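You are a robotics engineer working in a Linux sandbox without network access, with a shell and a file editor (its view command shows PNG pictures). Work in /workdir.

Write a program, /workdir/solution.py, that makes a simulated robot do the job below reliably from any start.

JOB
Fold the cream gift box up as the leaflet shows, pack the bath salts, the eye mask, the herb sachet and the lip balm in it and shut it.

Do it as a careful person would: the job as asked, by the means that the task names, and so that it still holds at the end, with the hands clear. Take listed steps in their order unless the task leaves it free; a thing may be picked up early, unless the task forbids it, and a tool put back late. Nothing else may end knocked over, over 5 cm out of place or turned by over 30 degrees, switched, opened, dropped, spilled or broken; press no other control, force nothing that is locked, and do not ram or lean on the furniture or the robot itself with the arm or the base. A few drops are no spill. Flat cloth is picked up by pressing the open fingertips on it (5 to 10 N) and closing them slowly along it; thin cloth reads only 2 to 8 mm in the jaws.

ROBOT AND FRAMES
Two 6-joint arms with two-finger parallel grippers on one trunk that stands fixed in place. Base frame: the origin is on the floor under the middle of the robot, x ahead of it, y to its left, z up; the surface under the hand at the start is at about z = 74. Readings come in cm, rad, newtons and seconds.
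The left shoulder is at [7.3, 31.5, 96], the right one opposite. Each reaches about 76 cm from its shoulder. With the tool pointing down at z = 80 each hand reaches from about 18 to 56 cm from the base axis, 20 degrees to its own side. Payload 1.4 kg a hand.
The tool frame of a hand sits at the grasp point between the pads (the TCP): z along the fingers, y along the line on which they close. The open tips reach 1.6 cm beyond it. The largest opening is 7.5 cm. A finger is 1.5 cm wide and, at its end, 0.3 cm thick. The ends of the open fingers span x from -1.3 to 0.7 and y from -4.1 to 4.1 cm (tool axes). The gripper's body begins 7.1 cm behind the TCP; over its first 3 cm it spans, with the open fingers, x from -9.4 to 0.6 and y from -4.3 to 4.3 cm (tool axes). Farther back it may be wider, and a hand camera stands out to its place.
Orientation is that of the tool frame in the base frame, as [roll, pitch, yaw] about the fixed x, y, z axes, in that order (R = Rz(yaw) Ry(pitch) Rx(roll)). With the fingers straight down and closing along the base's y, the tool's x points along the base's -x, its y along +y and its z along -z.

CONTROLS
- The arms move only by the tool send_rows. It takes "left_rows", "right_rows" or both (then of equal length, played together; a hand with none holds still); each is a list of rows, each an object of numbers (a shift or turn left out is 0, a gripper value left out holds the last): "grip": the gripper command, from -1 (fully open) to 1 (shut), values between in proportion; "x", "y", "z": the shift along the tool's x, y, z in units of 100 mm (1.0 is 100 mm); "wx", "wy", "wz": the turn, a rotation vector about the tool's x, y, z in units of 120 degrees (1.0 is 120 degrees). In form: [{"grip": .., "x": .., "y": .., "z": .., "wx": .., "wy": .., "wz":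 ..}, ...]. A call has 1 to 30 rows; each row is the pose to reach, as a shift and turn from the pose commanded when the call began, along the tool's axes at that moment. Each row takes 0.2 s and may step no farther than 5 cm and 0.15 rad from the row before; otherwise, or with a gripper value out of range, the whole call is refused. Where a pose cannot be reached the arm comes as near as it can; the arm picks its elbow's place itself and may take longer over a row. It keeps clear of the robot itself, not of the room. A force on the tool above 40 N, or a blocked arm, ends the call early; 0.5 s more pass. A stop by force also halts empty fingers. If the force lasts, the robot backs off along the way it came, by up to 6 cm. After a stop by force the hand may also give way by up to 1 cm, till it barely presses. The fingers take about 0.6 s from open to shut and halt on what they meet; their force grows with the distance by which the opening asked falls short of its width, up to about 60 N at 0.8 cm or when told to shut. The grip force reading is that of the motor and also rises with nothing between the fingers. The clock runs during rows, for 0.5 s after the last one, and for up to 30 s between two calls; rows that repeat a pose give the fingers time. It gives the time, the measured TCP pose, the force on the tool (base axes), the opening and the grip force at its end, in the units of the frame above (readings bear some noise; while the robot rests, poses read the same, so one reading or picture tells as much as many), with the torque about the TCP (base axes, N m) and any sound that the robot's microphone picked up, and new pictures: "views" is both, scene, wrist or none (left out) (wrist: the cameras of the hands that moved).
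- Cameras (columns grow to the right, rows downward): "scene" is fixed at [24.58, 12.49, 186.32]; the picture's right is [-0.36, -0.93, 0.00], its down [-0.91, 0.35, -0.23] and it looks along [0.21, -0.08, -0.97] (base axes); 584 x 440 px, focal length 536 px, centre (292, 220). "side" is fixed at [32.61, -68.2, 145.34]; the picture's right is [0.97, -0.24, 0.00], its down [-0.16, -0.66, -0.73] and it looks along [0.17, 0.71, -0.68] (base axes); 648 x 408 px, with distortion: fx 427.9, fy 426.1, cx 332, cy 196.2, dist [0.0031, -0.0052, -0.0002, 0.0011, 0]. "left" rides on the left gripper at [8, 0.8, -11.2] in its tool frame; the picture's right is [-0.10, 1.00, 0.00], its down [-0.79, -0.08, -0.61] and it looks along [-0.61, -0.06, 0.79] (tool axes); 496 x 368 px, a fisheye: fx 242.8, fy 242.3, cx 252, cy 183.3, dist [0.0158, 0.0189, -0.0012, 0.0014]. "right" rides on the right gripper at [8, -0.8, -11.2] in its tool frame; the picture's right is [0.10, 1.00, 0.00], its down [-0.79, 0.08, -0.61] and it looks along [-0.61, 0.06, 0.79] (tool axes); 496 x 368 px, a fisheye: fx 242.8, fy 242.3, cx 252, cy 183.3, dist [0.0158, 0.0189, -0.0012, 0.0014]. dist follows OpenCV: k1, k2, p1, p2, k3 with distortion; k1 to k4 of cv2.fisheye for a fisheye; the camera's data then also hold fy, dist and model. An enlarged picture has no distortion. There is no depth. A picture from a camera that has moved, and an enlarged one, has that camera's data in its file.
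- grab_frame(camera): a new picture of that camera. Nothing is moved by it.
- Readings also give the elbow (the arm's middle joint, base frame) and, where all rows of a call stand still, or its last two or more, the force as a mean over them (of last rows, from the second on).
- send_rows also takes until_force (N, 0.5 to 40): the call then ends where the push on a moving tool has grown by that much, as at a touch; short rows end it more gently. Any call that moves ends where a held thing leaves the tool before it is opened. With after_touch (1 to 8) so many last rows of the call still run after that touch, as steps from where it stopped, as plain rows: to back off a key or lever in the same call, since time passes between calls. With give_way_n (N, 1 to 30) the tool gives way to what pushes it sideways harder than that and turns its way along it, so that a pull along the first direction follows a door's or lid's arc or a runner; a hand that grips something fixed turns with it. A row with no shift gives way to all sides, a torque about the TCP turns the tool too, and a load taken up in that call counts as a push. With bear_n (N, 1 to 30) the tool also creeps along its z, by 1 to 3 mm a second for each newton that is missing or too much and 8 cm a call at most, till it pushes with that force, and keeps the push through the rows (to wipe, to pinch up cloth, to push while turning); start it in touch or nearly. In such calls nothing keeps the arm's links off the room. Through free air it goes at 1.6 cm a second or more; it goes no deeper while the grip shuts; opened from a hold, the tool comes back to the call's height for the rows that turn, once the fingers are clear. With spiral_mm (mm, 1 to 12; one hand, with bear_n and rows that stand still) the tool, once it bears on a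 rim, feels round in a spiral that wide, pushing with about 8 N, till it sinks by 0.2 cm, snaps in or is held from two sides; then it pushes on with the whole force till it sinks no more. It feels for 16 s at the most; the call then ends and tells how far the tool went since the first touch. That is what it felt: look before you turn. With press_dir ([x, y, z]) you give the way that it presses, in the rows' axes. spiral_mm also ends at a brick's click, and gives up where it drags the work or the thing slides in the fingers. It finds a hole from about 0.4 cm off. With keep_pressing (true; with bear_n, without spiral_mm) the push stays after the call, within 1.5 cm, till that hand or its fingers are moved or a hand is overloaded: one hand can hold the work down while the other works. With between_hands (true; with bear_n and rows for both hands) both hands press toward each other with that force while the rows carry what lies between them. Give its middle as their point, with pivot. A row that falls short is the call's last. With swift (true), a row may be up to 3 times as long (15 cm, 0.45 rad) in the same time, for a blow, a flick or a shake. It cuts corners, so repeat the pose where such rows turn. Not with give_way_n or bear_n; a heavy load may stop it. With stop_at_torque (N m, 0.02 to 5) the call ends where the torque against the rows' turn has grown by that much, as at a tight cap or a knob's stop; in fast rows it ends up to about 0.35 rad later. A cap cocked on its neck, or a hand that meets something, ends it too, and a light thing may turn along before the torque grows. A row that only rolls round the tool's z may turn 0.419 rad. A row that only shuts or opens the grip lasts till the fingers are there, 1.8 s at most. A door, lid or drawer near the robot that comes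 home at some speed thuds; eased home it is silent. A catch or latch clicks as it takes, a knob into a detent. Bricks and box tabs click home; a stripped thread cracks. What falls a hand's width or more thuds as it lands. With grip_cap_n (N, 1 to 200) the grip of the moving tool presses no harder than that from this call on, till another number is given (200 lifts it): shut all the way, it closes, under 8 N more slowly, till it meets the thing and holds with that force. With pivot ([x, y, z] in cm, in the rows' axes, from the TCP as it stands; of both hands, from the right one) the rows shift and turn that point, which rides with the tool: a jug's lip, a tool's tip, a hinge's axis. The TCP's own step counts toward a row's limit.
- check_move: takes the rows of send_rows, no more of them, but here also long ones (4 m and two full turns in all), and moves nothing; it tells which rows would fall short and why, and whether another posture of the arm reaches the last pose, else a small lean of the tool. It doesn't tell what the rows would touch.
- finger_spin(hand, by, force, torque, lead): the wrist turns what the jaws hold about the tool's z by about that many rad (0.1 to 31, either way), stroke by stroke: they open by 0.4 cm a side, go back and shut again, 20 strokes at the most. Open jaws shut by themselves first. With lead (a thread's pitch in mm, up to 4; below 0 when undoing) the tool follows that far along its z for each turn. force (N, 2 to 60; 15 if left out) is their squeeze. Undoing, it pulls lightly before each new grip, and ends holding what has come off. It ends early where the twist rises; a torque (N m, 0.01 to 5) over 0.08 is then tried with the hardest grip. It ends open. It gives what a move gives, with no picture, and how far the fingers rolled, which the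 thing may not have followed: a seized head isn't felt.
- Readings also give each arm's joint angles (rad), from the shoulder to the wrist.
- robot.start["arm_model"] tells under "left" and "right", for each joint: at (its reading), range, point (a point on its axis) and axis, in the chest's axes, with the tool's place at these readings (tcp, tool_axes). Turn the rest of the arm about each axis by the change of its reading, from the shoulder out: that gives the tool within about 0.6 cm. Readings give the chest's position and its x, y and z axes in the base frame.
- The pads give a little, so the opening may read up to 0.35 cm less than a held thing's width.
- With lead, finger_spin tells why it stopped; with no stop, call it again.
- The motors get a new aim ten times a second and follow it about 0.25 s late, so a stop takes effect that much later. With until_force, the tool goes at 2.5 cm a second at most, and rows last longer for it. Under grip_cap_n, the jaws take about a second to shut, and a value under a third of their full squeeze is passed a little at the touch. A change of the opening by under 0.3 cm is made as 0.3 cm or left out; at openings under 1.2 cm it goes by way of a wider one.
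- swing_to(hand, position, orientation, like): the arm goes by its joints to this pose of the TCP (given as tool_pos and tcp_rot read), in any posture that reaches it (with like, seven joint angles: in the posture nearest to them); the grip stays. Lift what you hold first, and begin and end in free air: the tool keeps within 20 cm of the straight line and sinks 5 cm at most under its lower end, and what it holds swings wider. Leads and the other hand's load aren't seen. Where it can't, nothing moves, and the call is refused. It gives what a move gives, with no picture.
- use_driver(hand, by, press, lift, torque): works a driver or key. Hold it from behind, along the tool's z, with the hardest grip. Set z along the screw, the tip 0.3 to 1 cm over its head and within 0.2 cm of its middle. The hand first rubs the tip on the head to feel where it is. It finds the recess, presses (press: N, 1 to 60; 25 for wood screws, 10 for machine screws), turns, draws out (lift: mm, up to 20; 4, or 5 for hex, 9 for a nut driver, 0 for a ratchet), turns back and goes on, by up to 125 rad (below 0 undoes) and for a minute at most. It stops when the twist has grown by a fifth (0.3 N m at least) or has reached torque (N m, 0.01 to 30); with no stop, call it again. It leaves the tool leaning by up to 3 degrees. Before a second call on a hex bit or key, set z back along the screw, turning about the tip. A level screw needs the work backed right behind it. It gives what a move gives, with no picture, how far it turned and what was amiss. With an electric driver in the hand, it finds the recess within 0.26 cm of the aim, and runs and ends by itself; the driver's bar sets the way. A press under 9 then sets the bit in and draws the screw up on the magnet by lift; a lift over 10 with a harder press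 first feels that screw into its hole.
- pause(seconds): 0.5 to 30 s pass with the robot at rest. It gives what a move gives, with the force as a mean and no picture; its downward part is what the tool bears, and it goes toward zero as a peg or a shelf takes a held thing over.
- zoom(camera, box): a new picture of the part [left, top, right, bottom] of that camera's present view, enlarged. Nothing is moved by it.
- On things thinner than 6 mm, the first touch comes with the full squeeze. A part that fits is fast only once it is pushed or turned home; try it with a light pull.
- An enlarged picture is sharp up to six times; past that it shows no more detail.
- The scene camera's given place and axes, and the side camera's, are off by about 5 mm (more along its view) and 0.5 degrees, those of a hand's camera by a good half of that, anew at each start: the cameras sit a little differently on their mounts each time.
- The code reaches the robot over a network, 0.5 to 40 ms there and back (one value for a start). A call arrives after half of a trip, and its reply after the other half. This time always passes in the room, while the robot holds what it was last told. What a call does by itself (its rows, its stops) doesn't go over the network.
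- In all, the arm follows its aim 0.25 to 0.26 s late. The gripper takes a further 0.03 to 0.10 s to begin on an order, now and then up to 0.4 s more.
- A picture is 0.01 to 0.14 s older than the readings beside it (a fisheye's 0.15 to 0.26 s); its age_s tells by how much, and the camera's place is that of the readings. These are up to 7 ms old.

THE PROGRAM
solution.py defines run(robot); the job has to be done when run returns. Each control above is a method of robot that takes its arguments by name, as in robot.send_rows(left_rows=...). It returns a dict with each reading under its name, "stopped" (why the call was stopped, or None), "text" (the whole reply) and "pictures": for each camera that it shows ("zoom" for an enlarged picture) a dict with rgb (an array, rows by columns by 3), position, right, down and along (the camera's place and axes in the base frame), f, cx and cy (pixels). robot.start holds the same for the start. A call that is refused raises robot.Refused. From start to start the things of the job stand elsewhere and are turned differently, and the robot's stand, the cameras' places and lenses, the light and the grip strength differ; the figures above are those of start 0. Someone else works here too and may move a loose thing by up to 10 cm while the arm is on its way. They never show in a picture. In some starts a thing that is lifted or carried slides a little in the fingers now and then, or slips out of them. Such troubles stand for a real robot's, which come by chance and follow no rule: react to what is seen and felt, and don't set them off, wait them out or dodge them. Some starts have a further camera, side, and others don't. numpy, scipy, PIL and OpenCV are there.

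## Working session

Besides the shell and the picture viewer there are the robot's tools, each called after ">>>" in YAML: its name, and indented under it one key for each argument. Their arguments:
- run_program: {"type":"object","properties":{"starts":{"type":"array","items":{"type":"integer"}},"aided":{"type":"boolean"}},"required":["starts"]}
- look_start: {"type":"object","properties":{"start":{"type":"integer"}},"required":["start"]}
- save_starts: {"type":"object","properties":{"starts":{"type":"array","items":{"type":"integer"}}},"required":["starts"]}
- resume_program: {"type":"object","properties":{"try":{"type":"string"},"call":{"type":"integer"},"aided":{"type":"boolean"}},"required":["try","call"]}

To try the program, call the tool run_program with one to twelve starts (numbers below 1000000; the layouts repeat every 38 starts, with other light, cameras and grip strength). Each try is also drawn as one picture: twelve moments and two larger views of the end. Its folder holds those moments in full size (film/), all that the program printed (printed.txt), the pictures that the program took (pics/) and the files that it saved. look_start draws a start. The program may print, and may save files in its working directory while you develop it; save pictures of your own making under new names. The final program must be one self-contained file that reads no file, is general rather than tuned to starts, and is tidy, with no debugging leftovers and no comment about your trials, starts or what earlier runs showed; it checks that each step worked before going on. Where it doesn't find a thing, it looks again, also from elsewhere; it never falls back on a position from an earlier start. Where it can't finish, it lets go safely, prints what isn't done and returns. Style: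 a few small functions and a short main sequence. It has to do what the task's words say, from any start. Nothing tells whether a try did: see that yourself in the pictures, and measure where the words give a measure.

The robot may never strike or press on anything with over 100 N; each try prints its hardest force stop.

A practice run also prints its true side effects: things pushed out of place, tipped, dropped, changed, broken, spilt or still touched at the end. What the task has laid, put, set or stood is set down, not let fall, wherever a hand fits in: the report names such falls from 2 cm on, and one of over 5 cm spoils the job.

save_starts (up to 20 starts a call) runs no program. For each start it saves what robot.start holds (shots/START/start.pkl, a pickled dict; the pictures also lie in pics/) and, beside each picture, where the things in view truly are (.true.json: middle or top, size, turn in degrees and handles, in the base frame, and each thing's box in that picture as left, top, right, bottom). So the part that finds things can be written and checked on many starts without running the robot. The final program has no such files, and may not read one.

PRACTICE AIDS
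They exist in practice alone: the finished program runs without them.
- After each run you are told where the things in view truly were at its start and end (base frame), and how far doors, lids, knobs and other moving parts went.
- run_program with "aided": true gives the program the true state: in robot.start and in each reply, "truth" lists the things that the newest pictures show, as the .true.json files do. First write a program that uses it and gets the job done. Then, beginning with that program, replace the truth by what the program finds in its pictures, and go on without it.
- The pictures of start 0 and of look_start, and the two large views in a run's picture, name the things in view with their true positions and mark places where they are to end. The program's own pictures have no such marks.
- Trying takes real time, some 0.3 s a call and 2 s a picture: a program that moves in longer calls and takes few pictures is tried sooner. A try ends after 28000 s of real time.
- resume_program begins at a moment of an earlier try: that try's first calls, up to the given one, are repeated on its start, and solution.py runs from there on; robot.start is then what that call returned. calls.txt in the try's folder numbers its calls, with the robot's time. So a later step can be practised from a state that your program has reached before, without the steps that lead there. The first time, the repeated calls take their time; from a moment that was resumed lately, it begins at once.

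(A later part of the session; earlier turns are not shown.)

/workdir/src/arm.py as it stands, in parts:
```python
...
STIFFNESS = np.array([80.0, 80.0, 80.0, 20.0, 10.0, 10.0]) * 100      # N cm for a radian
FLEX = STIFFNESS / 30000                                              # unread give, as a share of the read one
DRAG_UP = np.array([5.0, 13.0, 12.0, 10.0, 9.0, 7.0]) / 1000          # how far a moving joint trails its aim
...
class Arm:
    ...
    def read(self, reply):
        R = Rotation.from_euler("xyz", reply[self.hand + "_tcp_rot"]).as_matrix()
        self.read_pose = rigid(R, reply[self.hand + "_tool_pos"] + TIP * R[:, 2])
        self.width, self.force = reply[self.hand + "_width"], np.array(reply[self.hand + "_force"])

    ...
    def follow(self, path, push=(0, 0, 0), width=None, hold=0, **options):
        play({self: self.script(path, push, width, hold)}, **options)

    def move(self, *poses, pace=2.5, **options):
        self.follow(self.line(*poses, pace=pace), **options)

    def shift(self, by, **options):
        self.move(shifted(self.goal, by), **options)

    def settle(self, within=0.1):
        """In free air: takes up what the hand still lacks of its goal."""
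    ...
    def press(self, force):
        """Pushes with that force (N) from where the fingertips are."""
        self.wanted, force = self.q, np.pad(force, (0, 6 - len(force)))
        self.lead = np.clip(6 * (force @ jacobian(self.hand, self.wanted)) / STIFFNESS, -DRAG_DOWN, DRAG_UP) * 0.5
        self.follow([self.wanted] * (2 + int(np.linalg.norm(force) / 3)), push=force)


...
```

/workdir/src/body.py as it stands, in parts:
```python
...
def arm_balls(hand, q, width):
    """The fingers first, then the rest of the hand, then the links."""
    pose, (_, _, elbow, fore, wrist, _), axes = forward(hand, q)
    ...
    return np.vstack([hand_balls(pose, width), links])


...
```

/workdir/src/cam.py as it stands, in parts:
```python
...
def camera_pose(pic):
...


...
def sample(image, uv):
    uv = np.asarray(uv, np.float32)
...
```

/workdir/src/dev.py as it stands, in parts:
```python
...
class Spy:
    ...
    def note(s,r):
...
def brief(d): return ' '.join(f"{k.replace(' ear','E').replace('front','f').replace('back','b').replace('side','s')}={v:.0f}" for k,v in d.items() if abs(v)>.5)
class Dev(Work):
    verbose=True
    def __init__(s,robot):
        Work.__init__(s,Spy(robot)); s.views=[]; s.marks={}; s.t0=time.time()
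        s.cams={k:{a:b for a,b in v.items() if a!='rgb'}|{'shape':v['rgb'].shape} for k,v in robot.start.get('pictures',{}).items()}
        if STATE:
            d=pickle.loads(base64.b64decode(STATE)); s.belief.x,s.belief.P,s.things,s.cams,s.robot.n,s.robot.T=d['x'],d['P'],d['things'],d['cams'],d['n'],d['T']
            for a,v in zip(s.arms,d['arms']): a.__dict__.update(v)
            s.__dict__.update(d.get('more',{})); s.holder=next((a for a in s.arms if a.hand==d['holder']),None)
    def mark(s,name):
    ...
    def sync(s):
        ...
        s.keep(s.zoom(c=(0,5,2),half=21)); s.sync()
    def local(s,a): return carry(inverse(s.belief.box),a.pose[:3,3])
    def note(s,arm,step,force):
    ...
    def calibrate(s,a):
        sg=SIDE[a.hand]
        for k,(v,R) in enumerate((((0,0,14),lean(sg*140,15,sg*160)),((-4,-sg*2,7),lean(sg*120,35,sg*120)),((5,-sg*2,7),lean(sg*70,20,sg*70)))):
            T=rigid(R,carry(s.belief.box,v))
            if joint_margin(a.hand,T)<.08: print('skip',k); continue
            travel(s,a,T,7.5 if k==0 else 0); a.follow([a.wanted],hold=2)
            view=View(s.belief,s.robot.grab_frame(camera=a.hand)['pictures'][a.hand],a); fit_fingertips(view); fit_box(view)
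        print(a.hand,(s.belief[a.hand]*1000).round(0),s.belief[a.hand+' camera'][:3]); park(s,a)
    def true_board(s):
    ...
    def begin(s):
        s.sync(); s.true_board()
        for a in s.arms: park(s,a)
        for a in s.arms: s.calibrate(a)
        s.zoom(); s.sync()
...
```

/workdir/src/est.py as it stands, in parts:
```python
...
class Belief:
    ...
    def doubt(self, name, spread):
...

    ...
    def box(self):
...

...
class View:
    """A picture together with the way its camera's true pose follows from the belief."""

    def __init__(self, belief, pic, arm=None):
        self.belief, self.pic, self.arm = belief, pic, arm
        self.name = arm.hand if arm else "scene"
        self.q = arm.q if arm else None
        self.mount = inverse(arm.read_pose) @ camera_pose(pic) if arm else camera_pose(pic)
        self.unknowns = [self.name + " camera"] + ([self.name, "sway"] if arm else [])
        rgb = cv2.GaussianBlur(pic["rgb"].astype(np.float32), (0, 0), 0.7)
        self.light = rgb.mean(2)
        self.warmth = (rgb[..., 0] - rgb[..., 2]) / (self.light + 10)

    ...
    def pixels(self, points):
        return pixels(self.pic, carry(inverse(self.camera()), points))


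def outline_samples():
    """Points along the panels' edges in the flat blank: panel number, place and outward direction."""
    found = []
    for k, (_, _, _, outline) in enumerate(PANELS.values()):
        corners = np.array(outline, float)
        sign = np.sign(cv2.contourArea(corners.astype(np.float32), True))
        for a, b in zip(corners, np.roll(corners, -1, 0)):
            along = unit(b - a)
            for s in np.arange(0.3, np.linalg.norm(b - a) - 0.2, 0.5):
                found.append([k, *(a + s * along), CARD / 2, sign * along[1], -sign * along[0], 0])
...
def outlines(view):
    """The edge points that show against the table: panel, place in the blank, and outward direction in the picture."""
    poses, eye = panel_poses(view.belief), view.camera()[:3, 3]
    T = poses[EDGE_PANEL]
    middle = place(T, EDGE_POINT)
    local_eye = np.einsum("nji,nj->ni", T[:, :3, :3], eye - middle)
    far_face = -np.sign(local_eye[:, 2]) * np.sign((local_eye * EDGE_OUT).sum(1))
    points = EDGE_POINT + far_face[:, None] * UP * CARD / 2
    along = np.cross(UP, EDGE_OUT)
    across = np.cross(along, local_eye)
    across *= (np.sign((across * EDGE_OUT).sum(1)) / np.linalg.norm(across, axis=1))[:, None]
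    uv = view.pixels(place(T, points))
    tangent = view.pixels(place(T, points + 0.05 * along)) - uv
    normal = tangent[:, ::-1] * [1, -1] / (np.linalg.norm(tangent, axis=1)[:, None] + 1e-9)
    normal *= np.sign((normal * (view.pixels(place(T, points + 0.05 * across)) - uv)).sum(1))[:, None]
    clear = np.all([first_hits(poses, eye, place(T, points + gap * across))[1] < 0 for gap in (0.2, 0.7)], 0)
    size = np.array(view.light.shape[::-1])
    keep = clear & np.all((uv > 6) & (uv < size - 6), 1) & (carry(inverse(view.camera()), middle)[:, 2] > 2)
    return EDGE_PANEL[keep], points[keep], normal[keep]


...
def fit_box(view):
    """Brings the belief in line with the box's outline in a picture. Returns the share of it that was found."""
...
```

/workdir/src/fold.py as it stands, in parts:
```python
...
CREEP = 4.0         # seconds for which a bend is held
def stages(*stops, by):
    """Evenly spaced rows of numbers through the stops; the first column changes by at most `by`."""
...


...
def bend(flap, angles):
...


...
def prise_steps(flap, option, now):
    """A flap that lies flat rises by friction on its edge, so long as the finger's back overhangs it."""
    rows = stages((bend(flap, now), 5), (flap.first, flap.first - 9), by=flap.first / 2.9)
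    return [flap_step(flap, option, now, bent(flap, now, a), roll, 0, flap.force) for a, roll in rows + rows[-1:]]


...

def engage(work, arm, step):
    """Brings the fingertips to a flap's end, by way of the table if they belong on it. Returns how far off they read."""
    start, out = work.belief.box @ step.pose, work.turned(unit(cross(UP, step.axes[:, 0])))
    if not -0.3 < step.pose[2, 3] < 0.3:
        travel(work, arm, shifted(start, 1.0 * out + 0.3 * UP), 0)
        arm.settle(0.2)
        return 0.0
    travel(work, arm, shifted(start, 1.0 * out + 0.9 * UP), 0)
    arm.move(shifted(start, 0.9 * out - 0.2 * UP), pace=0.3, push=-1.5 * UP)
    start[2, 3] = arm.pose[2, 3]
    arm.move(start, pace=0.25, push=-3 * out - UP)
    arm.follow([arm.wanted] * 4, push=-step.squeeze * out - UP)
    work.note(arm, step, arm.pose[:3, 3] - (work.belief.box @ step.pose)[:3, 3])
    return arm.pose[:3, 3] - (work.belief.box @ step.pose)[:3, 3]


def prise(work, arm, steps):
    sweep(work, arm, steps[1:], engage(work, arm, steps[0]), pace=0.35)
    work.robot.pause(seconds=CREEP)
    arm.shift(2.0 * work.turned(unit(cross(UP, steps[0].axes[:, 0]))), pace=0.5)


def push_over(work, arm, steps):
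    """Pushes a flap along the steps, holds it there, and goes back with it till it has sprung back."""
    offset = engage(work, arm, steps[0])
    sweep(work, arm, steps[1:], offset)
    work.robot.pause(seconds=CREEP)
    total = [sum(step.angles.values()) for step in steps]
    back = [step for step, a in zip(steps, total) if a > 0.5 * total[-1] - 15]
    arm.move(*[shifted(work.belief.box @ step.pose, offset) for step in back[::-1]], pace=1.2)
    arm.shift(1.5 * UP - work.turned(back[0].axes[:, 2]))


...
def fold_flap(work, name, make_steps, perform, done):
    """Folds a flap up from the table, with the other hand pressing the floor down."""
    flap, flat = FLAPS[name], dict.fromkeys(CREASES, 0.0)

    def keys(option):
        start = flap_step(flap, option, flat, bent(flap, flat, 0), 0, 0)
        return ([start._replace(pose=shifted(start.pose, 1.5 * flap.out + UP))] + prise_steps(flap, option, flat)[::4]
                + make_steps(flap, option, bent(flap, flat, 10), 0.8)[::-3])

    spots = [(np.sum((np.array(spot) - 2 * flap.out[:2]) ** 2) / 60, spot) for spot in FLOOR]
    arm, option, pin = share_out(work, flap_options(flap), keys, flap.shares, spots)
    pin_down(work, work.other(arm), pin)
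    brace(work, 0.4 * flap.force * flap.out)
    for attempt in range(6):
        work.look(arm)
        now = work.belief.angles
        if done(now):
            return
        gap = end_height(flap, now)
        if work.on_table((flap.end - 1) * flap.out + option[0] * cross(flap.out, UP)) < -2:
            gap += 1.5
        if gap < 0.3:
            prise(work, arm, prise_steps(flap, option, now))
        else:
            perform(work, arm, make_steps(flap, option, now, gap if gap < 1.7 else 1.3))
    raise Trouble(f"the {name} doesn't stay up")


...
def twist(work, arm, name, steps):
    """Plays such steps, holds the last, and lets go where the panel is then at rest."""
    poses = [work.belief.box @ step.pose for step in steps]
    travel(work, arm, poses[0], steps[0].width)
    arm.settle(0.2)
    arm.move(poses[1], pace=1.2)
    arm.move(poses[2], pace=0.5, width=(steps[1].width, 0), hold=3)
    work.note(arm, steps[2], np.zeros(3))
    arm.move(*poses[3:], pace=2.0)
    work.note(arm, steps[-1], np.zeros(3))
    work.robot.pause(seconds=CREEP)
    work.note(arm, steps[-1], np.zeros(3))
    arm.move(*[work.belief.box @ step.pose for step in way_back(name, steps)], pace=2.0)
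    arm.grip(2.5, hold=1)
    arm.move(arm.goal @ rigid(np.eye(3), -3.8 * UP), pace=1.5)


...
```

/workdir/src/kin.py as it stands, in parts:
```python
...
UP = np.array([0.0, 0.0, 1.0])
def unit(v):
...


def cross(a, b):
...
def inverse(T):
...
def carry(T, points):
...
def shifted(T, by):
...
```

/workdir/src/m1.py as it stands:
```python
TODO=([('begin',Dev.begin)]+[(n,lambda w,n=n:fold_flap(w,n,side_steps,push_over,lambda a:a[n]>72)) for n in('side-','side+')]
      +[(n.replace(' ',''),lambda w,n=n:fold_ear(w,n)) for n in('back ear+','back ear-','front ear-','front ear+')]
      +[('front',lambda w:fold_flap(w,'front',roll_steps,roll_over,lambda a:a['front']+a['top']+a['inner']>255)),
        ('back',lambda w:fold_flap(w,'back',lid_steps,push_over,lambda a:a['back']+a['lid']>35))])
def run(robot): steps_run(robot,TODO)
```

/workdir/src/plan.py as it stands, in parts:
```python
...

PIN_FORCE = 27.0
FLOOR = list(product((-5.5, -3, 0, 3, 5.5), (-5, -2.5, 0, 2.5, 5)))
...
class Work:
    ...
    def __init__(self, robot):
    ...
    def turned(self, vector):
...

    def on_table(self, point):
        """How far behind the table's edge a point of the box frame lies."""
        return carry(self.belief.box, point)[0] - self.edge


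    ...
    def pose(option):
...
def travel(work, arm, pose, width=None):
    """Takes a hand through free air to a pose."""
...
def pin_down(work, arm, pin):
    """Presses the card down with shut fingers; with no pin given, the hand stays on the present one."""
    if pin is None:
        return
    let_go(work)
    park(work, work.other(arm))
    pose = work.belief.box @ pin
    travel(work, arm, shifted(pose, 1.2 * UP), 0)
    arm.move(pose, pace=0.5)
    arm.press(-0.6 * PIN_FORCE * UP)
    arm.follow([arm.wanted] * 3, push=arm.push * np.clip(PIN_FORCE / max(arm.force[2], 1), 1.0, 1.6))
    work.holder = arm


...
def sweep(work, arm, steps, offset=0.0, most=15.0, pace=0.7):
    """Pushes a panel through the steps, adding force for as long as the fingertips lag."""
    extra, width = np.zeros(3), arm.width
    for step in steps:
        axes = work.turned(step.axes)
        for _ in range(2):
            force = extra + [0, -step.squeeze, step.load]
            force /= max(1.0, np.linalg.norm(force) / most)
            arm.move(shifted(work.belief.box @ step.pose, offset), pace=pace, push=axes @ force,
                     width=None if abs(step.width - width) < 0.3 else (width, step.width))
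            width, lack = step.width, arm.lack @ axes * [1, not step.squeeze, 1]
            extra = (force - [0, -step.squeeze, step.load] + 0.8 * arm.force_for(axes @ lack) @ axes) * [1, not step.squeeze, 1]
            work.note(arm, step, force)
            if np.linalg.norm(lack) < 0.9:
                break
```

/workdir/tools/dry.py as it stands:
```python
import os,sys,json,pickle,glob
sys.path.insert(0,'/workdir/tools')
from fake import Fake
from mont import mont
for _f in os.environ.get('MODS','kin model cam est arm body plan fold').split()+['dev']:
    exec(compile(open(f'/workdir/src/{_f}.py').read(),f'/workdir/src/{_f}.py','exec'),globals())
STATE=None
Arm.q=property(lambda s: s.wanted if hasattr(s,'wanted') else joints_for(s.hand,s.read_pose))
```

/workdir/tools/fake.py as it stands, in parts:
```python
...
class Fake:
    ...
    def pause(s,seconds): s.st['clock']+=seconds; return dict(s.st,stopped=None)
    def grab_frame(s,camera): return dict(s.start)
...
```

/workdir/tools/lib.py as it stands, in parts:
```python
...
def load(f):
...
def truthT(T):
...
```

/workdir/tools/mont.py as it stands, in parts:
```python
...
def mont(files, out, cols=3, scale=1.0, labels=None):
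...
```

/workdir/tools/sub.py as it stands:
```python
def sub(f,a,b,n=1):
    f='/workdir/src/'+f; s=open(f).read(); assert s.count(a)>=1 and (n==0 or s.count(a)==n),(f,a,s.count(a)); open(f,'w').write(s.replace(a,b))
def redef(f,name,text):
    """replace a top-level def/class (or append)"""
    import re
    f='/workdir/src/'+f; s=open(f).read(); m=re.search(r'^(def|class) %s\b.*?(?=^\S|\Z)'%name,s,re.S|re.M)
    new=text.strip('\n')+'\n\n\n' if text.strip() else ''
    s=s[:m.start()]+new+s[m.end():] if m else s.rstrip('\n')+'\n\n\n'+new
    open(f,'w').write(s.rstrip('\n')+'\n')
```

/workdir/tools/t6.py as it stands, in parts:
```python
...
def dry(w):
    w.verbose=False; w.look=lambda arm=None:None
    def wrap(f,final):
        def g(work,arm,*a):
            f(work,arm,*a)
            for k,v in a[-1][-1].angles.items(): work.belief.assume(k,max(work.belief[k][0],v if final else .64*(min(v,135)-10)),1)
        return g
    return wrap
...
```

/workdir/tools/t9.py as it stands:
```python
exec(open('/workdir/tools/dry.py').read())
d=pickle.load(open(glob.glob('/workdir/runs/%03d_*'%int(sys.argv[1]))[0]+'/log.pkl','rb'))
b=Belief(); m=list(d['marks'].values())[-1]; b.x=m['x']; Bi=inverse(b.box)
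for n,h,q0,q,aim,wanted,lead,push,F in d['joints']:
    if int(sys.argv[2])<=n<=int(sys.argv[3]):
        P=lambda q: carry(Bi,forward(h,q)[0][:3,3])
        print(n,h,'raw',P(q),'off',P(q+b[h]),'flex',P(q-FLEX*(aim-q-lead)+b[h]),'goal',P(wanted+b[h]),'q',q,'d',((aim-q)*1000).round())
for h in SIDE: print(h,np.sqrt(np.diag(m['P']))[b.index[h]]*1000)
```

```bash
cd /workdir && python3 tools/t9.py 37 21 25 | cut -c1-175;  python3 tools/t9.py 37 77 82 | cut -c1-175; python3 tools/t9.py 37 32 34 | cut -c1-175; python3 tools/t9.py 37 42 48 | cut -c1-175; sed -n 114,116p runs/037_start2/calls.txt
```

```text
21 left raw [ 0.48 -4.14  2.16] off [ 0.26 -5.12  1.38] flex [ 0.31 -5.15  1.35] goal [ 0.1  -5.06  1.5 ] q [ 1.17  0.84  1.64  0.23  1.93 -1.01] d [ 2. 12.  7. -8.  8.  5.]
22 left raw [ 0.51 -4.04  1.31] off [ 0.3  -5.02  0.54] flex [ 0.36 -5.01  0.59] goal [ 0.1  -5.06  0.3 ] q [ 1.17  0.86  1.64  0.2   1.94 -1.01] d [ -0.  20.   8. -12.   5.  
23 left raw [ 0.83 -4.22  0.85] off [ 0.62 -5.21  0.08] flex [ 0.41 -3.9   2.03] goal [ 0.36 -5.01  0.59] q [ 1.17  0.86  1.66  0.18  1.93 -1.  ] d [  -2.  125.   59.   92. -1
24 left raw [ 0.87 -4.52  0.59] off [ 0.66 -5.51 -0.17] flex [ 0.42 -3.99  2.12] goal [ 0.36 -5.01  0.59] q [ 1.17  0.86  1.67  0.18  1.93 -1.  ] d [  -2.  148.   64.  108. -1
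25 left raw [ 0.68 -4.38  0.69] off [ 0.47 -5.37 -0.08] flex [ 0.68 -3.7   2.16] goal [ 0.36 -5.01  0.59] q [ 1.17  0.87  1.66  0.18  1.94 -1.  ] d [ -35.  141.   71.   98. -1
left [ 3.3   8.49 13.39  9.91  6.44  8.17]
right [3.97 6.02 8.56 8.2  4.24 6.78]
77 right raw [18.47 22.93 19.58] off [18.83 23.29 19.83] flex [18.84 23.26 19.79] goal [18.87 23.41 20.  ] q [-0.43 -0.12  2.05  1.19  1.53 -1.1 ] d [-6.  9.  7. -8. -4. -7.]
78 left raw [ 3.12 -2.13  1.56] off [ 3.05 -2.48  1.43] flex [ 3.05 -2.5   1.41] goal [ 3.08 -2.49  1.5 ] q [0.88 1.2  0.82 0.96 1.22 0.28] d [-4. 14.  8. -7. -8.  7.]
79 left raw [ 3.1  -2.21  0.45] off [ 3.03 -2.57  0.32] flex [ 3.02 -2.6   0.33] goal [ 3.08 -2.49  0.3 ] q [0.88 1.22 0.83 0.93 1.22 0.28] d [ -3.  16.   7. -11.  -9.   6.]
80 left raw [ 3.14 -2.44  0.05] off [ 3.08 -2.81 -0.08] flex [ 2.72 -1.75  1.87] goal [ 3.02 -2.6   0.33] q [0.88 1.22 0.84 0.93 1.23 0.28] d [ -1. 128.  60.  -6. 121. -28.]
81 left raw [ 3.31 -2.68 -0.22] off [ 3.25 -3.04 -0.34] flex [ 2.74 -1.59  2.29] goal [ 3.02 -2.6   0.33] q [0.88 1.23 0.84 0.94 1.22 0.27] d [ -1. 166.  88. -17. 173. -36.]
82 left raw [ 3.76 -2.65 -0.29] off [ 3.7  -3.01 -0.4 ] flex [ 2.7  -1.58  2.29] goal [ 3.02 -2.6   0.33] q [0.88 1.24 0.84 0.94 1.2  0.28] d [ 31. 169.  95.   7. 120. -22.]
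left [ 3.3   8.49 13.39  9.91  6.44  8.17]
right [3.97 6.02 8.56 8.2  4.24 6.78]
32 right raw [-13.58   0.06   0.44] off [-13.09   0.37  -0.44] flex [-13.88   0.49   0.1 ] goal [-13.97   0.3    1.01] q [0.31 0.84 1.56 0.58 1.55 1.61] d [  5.   6.  40. 177.
33 right raw [-13.56   0.04   0.78] off [-13.08   0.35  -0.1 ] flex [-13.65   0.45   0.21] goal [-13.97   0.3    1.01] q [0.31 0.83 1.56 0.58 1.55 1.61] d [  3.  -7.  28. 169.
34 right raw [-13.4   -0.07   1.76] off [-12.98   0.24   0.86] flex [-13.55   0.32   1.18] goal [-13.86   0.3    1.66] q [0.31 0.77 1.65 0.51 1.54 1.61] d [  6.  -9.  30. 170.
left [ 3.3   8.49 13.39  9.91  6.44  8.17]
right [3.97 6.02 8.56 8.2  4.24 6.78]
42 right raw [-14.3   -0.17   0.32] off [-13.76   0.14  -0.55] flex [-13.69   0.12  -0.51] goal [-14.41   0.2   -0.04] q [0.31 0.91 1.43 0.7  1.54 1.63] d [ 2. 23. -2. -4. -1.
43 right raw [-14.11  -0.24   0.39] off [-13.59   0.07  -0.49] flex [-13.92   0.06  -0.14] goal [-13.51   0.18  -0.51] q [0.31 0.88 1.49 0.64 1.54 1.63] d [ 6.  5. 18. 51. -7.
44 right raw [-13.58  -0.34   0.22] off [-13.07  -0.03  -0.64] flex [-14.14   0.05   0.33] goal [-13.51   0.18  -0.51] q [0.31 0.87 1.5  0.64 1.54 1.62] d [ 13.  35.  55. 157.
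45 right raw [-13.63  -0.32   0.38] off [-13.14  -0.01  -0.5 ] flex [-13.96   0.1    0.06] goal [-14.1    0.05   0.94] q [0.31 0.85 1.55 0.59 1.54 1.62] d [ 15.   6.  43. 172.
46 right raw [-13.57  -0.32   1.26] off [-13.13  -0.01   0.35] flex [-13.85   0.07   0.81] goal [-13.99   0.05   1.54] q [0.32 0.78 1.64 0.5  1.55 1.62] d [ 12.  -2.  39. 176.
47 right raw [-13.36  -0.3    2.05] off [-12.97   0.01   1.13] flex [-13.69   0.08   1.58] goal [-13.81   0.05   2.12] q [0.32 0.72 1.73 0.41 1.55 1.62] d [ 11.  -5.  39. 186.
48 right raw [-13.23  -0.28   2.36] off [-12.85   0.03   1.44] flex [-13.43   0.09   1.81] goal [-13.81   0.05   2.12] q [0.31 0.71 1.74 0.41 1.55 1.62] d [  9.  -5.  27. 187.
left [ 3.3   8.49 13.39  9.91  6.44  8.17]
right [3.97 6.02 8.56 8.2  4.24 6.78]
114 193.5 s send_rows
115 194.8 s send_rows
116 195.5 s send_rows
```

```bash
cd /workdir && python3 - <<'EOF'
import sys; sys.path.insert(0,'tools')
from sub import *
sub('arm.py','FLEX = STIFFNESS / 30000                                              #','FLEX = 0.08                                                           #')
sub('est.py','''    def __init__(self, belief, pic, arm=None):
        self.belief, self.pic, self.arm = belief, pic, arm''','''    def __init__(self, belief, pic, arm=None, blockers=np.zeros((0, 4))):
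        self.belief, self.pic, self.arm, self.blockers = belief, pic, arm, blockers''')
sub('est.py','''        return pixels(self.pic, carry(inverse(self.camera()), points))
''','''        return pixels(self.pic, carry(inverse(self.camera()), points))

    def shows(self, points):
        """Which points lie in the picture, with no arm in front of them."""
        camera, size = self.camera(), np.array(self.light.shape[::-1])
        rays, balls = carry(inverse(camera), points), carry(inverse(camera), self.blockers[:, :3])
        far, uv = np.linalg.norm(rays, axis=1)[:, None], pixels(self.pic, rays)
        along = np.clip(rays / far @ balls.T, 0, far)
        past = np.sqrt(np.maximum((balls ** 2).sum(1) - 2 * along * (rays / far @ balls.T) + along ** 2, 0))
        hidden = (past < 1.15 * self.blockers[:, 3] + 0.2) & (np.linalg.norm(balls, axis=1) > self.blockers[:, 3] + 3)
        return ~hidden.any(1) & np.all((uv > 6) & (uv < size - 6), 1) & (rays[:, 2] > 0.4 * far[:, 0])
''')
sub('est.py','''    size = np.array(view.light.shape[::-1])
    keep = clear & np.all((uv > 6) & (uv < size - 6), 1) & (carry(inverse(view.camera()), middle)[:, 2] > 2)
''','''    keep = clear & view.shows(middle)
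''')
sub('plan.py','''    def on_table(self''','''    def view(self, arm):
        """A picture from a hand's camera; the joints' offsets differ a little from posture to posture."""
        self.belief.doubt(arm.hand, 0.004)
        return View(self.belief, self.robot.grab_frame(camera=arm.hand)["pictures"][arm.hand], arm, self.blockers())

    def blockers(self):
        return np.vstack([arm_balls(arm.hand, arm.q + self.belief[arm.hand], arm.width) for arm in self.arms])

    def aim(self, arm):
        """Corrects where a hand is taken to be, by a picture from where it stands."""
        return fit_box(self.view(arm))

    def on_table(self''')
sub('plan.py','PIN_FORCE = 27.0','PIN_FORCE = 24.0')
sub('plan.py','arm.press(-0.6 * PIN_FORCE * UP)','arm.press(-0.7 * PIN_FORCE * UP)')
sub('plan.py','''            if np.linalg.norm(lack) < 0.9:
                break
''','''            if step.squeeze > 5 and arm.lack @ axes[:, 1] > 1.5:
                return False
            if np.linalg.norm(lack) < 0.9:
                break
    return True
''')
sub('plan.py','adding force for as long as the fingertips lag."""','adding force for as long as the fingertips lag. Tells whether they stayed on it."""')
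sub('fold.py','rows = stages((bend(flap, now), 5), (flap.first, flap.first - 9), by=flap.first / 2.9)','rows = stages((bend(flap, now), bend(flap, now) - 2), (flap.first, flap.first - 6), by=flap.first / 2.9)')
redef('fold.py','engage','''
def engage(work, arm, step):
    """Brings the fingertips to a flap's end, by way of the table if they belong on it. Returns how far off they read."""
    out = work.turned(unit(cross(UP, step.axes[:, 0])))
    travel(work, arm, shifted(work.belief.box @ step.pose, 1.2 * out + 1.2 * UP), 0)
    work.aim(arm)
    start = work.belief.box @ step.pose
    if not -0.3 < step.pose[2, 3] < 0.3 or work.on_table(step.pose[:3, 3]) < 1.5:
        arm.move(shifted(start, 1.0 * out), pace=0.5)
        arm.settle(0.2)
        start = shifted(start, -0.2 * UP)
    else:
        arm.move(shifted(start, 0.9 * out - 0.2 * UP), pace=0.3, push=-1.5 * UP)
        start[2, 3] = arm.pose[2, 3]
    if step.squeeze > 5:
        arm.move(start, pace=0.25, push=-3 * out - UP)
        arm.follow([arm.wanted] * 4, push=-step.squeeze * out - UP)
    work.note(arm, step, arm.pose[:3, 3] - (work.belief.box @ step.pose)[:3, 3])
    return np.clip(arm.pose[:3, 3] - (work.belief.box @ step.pose)[:3, 3], -0.7, 0.7) * (step.squeeze > 5)
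''')
redef('fold.py','prise','''
def prise(work, arm, steps):
    if sweep(work, arm, steps[1:], engage(work, arm, steps[0]), pace=0.35):
        work.robot.pause(seconds=CREEP)
    arm.shift(2.0 * work.turned(unit(cross(UP, steps[0].axes[:, 0]))), pace=0.5)
''')
sub('fold.py','''    sweep(work, arm, steps[1:], offset)
    work.robot.pause''','''    if not sweep(work, arm, steps[1:], offset):
        return arm.shift(2.0 * UP)
    work.robot.pause''')
sub('fold.py','0.4 * flap.force','0.5 * flap.force')
sub('fold.py','''    arm.settle(0.2)
    arm.move(poses[1], pace=1.2)''','''    work.aim(arm)
    poses = [work.belief.box @ step.pose for step in steps]
    arm.move(poses[0])
    arm.settle(0.2)
    arm.move(poses[1], pace=1.2)''')
sub('fold.py','''    poses = [work.belief.box @ step.pose for step in steps]
    travel(work, arm, poses[0], steps[0].width)''','''    travel(work, arm, work.belief.box @ steps[0].pose, steps[0].width)''')
sub('dev.py','''    def local(s''','''    def aim(s,arm):
        if s.dry: return 1
        p=arm.pose; v=s.view(arm); s.keep(v.pic,arm); s.sync(); share=fit_box(v); print(f'  aim {share:.2f}',s.belief.box[:3,:3].T@(arm.pose-p)[:3,3]); return share
    def local(s''')
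sub('dev.py','verbose=True','verbose=True; dry=False')
sub('dev.py','s.sync(); s.true_board()\n','s.sync(); s.true_board(); s.edge=true_edge(s.robot.start)\n')
sub('dev.py','''view=View(s.belief,s.robot.grab_frame(camera=a.hand)['pictures'][a.hand],a); fit_fingertips''','''view=s.view(a); s.keep(view.pic,a); fit_fingertips''')
sub('dev.py','class Dev(Work):','''def true_edge(start):
    t=next(t for t in start['truth'] if t['name']=='cream gift box'); return EDGES[min(EDGES,key=lambda k:np.hypot(k[0]-t['centre'][0],k[1]-t['centre'][1]))]
class Dev(Work):''')
EOF
sed -i 's/w.verbose=False;/w.verbose=False; w.dry=True;/' tools/t6.py
cat > tools/t10.py <<'EOF'
from lib import *
# table edge along x for each start from the scene picture
out={}
ims=[]
for s in range(38):
    p=load(f'shots/{s}/pics/000_scene.png'); T=truthT(json.load(open(f'shots/{s}/pics/000_scene.true.json'))['things'])
    X,Y=np.meshgrid(np.arange(10,50,.2),np.arange(50,-60,-.5),indexing='ij'); P=np.stack([X,Y,X*0+74],-1)
    im=sample(p['rgb'],pixels(p,carry(np.linalg.inv(camera_pose(p)),P.reshape(-1,3)).reshape(P.shape))).astype(float)
    g=np.linalg.norm(im[4:]-im[:-4],axis=2); sc=np.percentile(g,45,axis=1); k=sc.argmax()
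    out[tuple(T[:2,3].round(1).tolist())]=round(float(X[k+2,0]),1); print(s,X[k+2,0].round(1),int(sc[k]),int(np.sort(sc[np.abs(np.arange(len(sc))-k)>12])[-1]),end=' | ')
    im=im.astype(np.uint8)[::-1,:,::-1].copy(); im[len(im)-1-k-2,::6]=(0,0,255); ims.append(cv2.resize(im,None,fx=.8,fy=.6))
open('src/edges.py','w').write(f'EDGES={out}\n'); mont(ims,'v/a.png',7,1,[str(i) for i in range(38)])
EOF
python3 tools/t10.py
```

```text
0 29.6 111 25 | 1 24.6 63 19 | 2 23.8 61 19 | 3 28.6 28 21 | 4 32.8 74 5 | 5 23.8 66 38 | 6 23.4 76 16 | 7 29.2 64 7 | 8 13.6 38 8 | 9 26.4 10 9 | 10 12.6 15 7 | 11 14.4 28 22 | 12 16.4 72 64 | 13 29.6 35 5 | 14 15.0 78 22 | 15 14.2 25 8 | 16 16.4 18 12 | 17 24.2 38 27 | 18 34.0 63 7 | 19 27.8 53 13 | 20 26.8 91 21 | 21 27.2 40 24 | 22 15.2 32 30 | 23 33.8 93 4 | 24 38.4 19 15 | 25 19.0 40 39 | 26 14.6 39 19 | 27 19.6 32 22 | 28 28.8 52 8 | 29 22.2 16 12 | 30 16.6 60 58 | 31 29.0 81 8 | 32 24.4 78 24 | 33 29.0 76 43 | 34 23.6 118 20 | 35 17.2 36 24 | 36 33.4 43 28 | 37 15.8 52 30 | 
```

View /workdir/v/a.png

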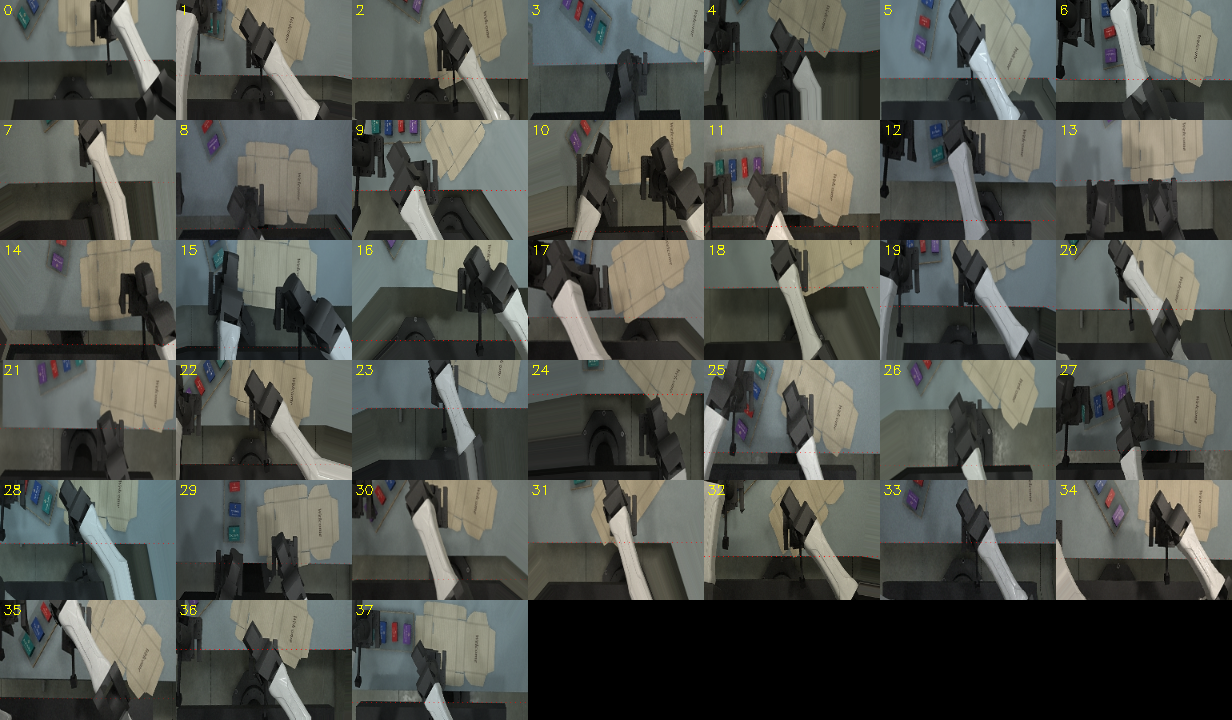

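```bash
cd /workdir && sed -i 's/k=sc.argmax()/k=np.nonzero((sc>max(.22*sc.max(),9))\&(X[2:-2,0]<41))[0].max(); k=k-5+sc[k-5:k+1].argmax()/; s/print(s,X\[k+2,0\].round(1),.*end=/print(s,X[k+2,0].round(1),end=/' tools/t10.py && python3 tools/t10.py && cat src/edges.py >> src/dev.py && python3 tools/mk.py m1.py front && python3 tools/t6.py 2 | tail -3
```

```text
0 29.6 | 1 24.6 | 2 23.8 | 3 28.6 | 4 32.8 | 5 23.8 | 6 23.4 | 7 29.2 | 8 13.6 | 9 26.4 | 10 14.4 | 11 18.2 | 12 29.4 | 13 29.6 | 14 19.8 | 15 14.2 | 16 34.0 | 17 24.2 | 18 34.0 | 19 27.8 | 20 26.8 | 21 27.2 | 22 27.8 | 23 33.8 | 24 38.4 | 25 19.0 | 26 33.6 | 27 19.6 | 28 28.8 | 29 22.2 | 30 24.8 | 31 29.0 | 32 24.4 | 33 29.0 | 34 23.6 | 35 23.8 | 36 33.4 | 37 19.6 | frontear+  plan right (-1, 15, 0, 145) pin [ -4.  -15.5] [-0.14 -0.35  0.93] [ 0.9 -0.4 -0. ] 1.4s
frontfront the hands find no room for it
132 281.6000000000001
```

>>> run_program:
  starts: [37]
  aided: true

```text
start 37: the program ran to its end; ended at 112 s after 67 calls; force stops 0; side effects: gift box is still touched; picture: runs/038_start37/film.png
truly, at the start (base frame, cm): cream gift box middle [34.3, -6.1, 74.1], turned 176.0 degrees; bath salts middle [38.8, 39.3, 76.2], turned -179.0 degrees; cream gift box inside top [34.3, -6.3, 74.3], turned 176.0 degrees; eye mask middle [38.2, 31.7, 76.1], turned 176.0 degrees; herb sachet middle [37.7, 16.5, 76.1], turned 175.0 degrees; lip balm middle [38.3, 24.1, 76.2], turned -178.0 degrees; gift board middle [38.4, 27.9, 74.6], turned 178.0 degrees; cream gift box right side middle [23.3, -5.3, 74.1], turned to 0.0 degrees (shut 90.0, open 0.0); cream gift box right front ear middle [24.0, 5.1, 74.1], turned to -0.0 degrees (shut 90.0, open 0.0); cream gift box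 front wall middle [35.1, 4.2, 74.1], turned to -0.0 degrees (shut 90.0, open 0.0); cream gift box right back ear middle [22.5, -15.6, 74.1], turned to 0.0 degrees (shut 90.0, open 0.0); cream gift box wall top middle [35.3, 7.0, 74.1], turned to -0.0 degrees (shut 90.0, open 0.0); cream gift box back wall middle [33.6, -16.5, 74.1], turned to -0.0 degrees (shut 90.0, open 0.0); cream gift box inner wall middle [35.5, 9.7, 74.1], turned to 0.0 degrees (shut 90.0, open 0.0); cream gift box left side middle [45.4, -6.9, 74.1], turned to 0.0 degrees (shut 90.0, open 0.0); cream gift box left front ear middle [46.2, 3.6, 74.1], turned to -0.0 degrees (shut 90.0, open 0.0)
truly, at the end (base frame, cm): cream gift box middle [34.4, -6.1, 74.1], turned 176.0 degrees; bath salts middle [38.8, 39.3, 76.2], turned -179.0 degrees; cream gift box inside top [34.4, -6.3, 74.3], turned 176.0 degrees; eye mask middle [38.2, 31.7, 76.1], turned 176.0 degrees; herb sachet middle [37.7, 16.5, 76.1], turned 175.0 degrees; lip balm middle [38.3, 24.1, 76.2], turned -178.0 degrees; cream gift box left side middle [43.5, -6.7, 76.6], turned to 79.3 degrees (shut 90.0, open 0.0); cream gift box back wall middle [33.7, -16.4, 74.1], turned to 0.0 degrees (shut 90.0, open 0.0); cream gift box right side middle [23.3, -5.4, 74.2], turned to 0.0 degrees (shut 90.0, open 0.0); cream gift box left front ear middle [44.2, 3.8, 76.5], turned to -1.2 degrees (shut 90.0, open 0.0); cream gift box left back ear middle [42.9, -17.0, 76.5], turned to -1.2 degrees (shut 90.0, open 0.0); cream gift box front wall middle [35.1, 4.3, 74.1], turned to -0.0 degrees (shut 90.0, open 0.0); cream gift box right back ear middle [22.6, -15.7, 74.2], turned to 0.0 degrees (shut 90.0, open 0.0); cream gift box wall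 top middle [35.3, 7.0, 74.2], turned to -0.0 degrees (shut 90.0, open 0.0); cream gift box right front ear middle [24.0, 5.1, 74.2], turned to -0.0 degrees (shut 90.0, open 0.0); cream gift box lid middle [33.1, -26.3, 74.2], turned to -0.0 degrees (shut 90.0, open 0.0)
truly, parts that move: cream gift box right side turns from 90 (shut) to 0 (open) degrees: 0 at the start, 0 to 0 on the way, 0 at the end; cream gift box right front ear turns from 90 (shut) to 0 (open) degrees: -0 at the start, -0 to -0 on the way, -0 at the end; cream gift box front wall turns from 90 (shut) to 0 (open) degrees: -0 at the start, -0 to -0 on the way, -0 at the end; cream gift box right back ear turns from 90 (shut) to 0 (open) degrees: 0 at the start, 0 to 0 on the way, 0 at the end; cream gift box wall top turns from 90 (shut) to 0 (open) degrees: -0 at the start, -0 to -0 on the way, -0 at the end; cream gift box back wall turns from 90 (shut) to 0 (open) degrees: -0 at the start, -0 to -0 on the way, 0 at the end; cream gift box inner wall turns from 90 (shut) to 0 (open) degrees: 0 at the start, 0 to 0 on the way, -0 at the end; cream gift box left side turns from 90 (shut) to 0 (open) degrees: 0 at the start, 0 to 136.7 on the way, 79.3 at the end
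left [-10.  -4.  24. -11. -12. -23.] [ 0.34 -0.07  0.31]
right [-24.   3.   0.  17. -22.  38.] [ 0.31 -0.05 -0.39]
== begin call 23 t=50 real 31 box [34.3, -6.1, 74.1] 176.0 0 
  plan right (0, 1, 0) pin [0.  2.5] [0.51 0.04 0.86] [ 0.1 -1.  -0. ] 3.6s
  aim 0.81 [ 0.   -0.18 -0.03]
   35 0>-0 [-13.82  -0.55   0.19] lack [ 0.12  0.55 -0.17] F [0.2 0.5 0.2]
   36 8>-0 [-13.87  -0.54   0.26] lack [ 0.07 -0.01  0.61] F [  0.  -11.    1.1]
   37 15>5 [-13.89  -0.56   0.79] lack [0.2  0.   0.74] F [  0.2 -11.    3.5]
   38 23>14 [-13.71  -0.6    1.58] lack [0.22 0.05 0.59] F [  0.6 -11.    6.7]
   39 23>20 [-13.55  -0.59   1.95] lack [0.07 0.04 0.22] F [  1.  -11.    9.5]
  aim 0.84 [ 0.1  -0.2   0.18]
   48 6>6 [-13.75  -0.51   0.37] lack [-0.06  0.51 -0.18] F [-0.   0.5  0.4]
   49 19>16 [-13.6   -0.47   1.23] lack [ 0.05 -0.05  0.22] F [ 0.  -8.4  1.8]
   50 32>17 [-13.57  -0.49   1.28] lack [ 0.46 -0.03  1.18] F [ 0.  -7.7  3.2]
   51 32>24 [-13.39  -0.5    1.85] lack [ 0.29 -0.01  0.61] F [ 0.5 -7.7  7.1]
   52 45>44 [-12.54  -0.49   3.26] lack [ 0.09 -0.02  0.09] F [ 0.7 -7.   9.9]
   53 58>64 [-11.17  -0.48   4.32] lack [-0.52 -0.03 -0.48] F [ 0.7 -5.  11. ]
   54 70>84 [-9.51 -0.39  4.79] lack [-1.3  -0.12 -0.64] F [ 0.4 -3.   9.6]
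   55 70>84 [-9.39 -0.38  4.7 ] lack [-1.41 -0.13 -0.56] F [-0.1 -3.   6.1]
   56 80>80 [-9.92 -0.56  4.5 ] lack [-0.13  0.04 -0.31] F [-0.7 -1.5  2.9]
   57 90>81 [-9.74 -0.58  4.54] lack [ 0.48  0.07 -0.44] F [-0.7 -0.   3.1]
   58 107>101 [-8.1  -0.67  4.43] lack [ 0.19  0.16 -0.48] F [-0.7 -0.8  4.3]
   59 123>109 [-7.88 -1.05  3.25] lack [0.92 0.54 0.31] F [-0.6 -2.1  5.4]
   60 123>112 [-7.75 -1.07  3.25] lack [0.79 0.56 0.3 ] F [0.3 0.7 5.8]
   61 140>135 [-6.67 -1.09  2.75] lack [0.5  0.58 0.15] F [1.3 3.2 7. ]
   62 140>136 [-6.65 -1.13  2.71] lack [0.48 0.62 0.19] F [2.2 4.8 8.7]
== side- call 67 t=112 real 123 box [34.4, -6.1, 74.1] 176.0 0 s-=79 fE-=-1 bE-=-1
TROUBLE the hands find no room for it
== trouble call 67 t=112 real 123 box [34.4, -6.1, 74.1] 176.0 0 s-=79 fE-=-1 bE-=-1
```

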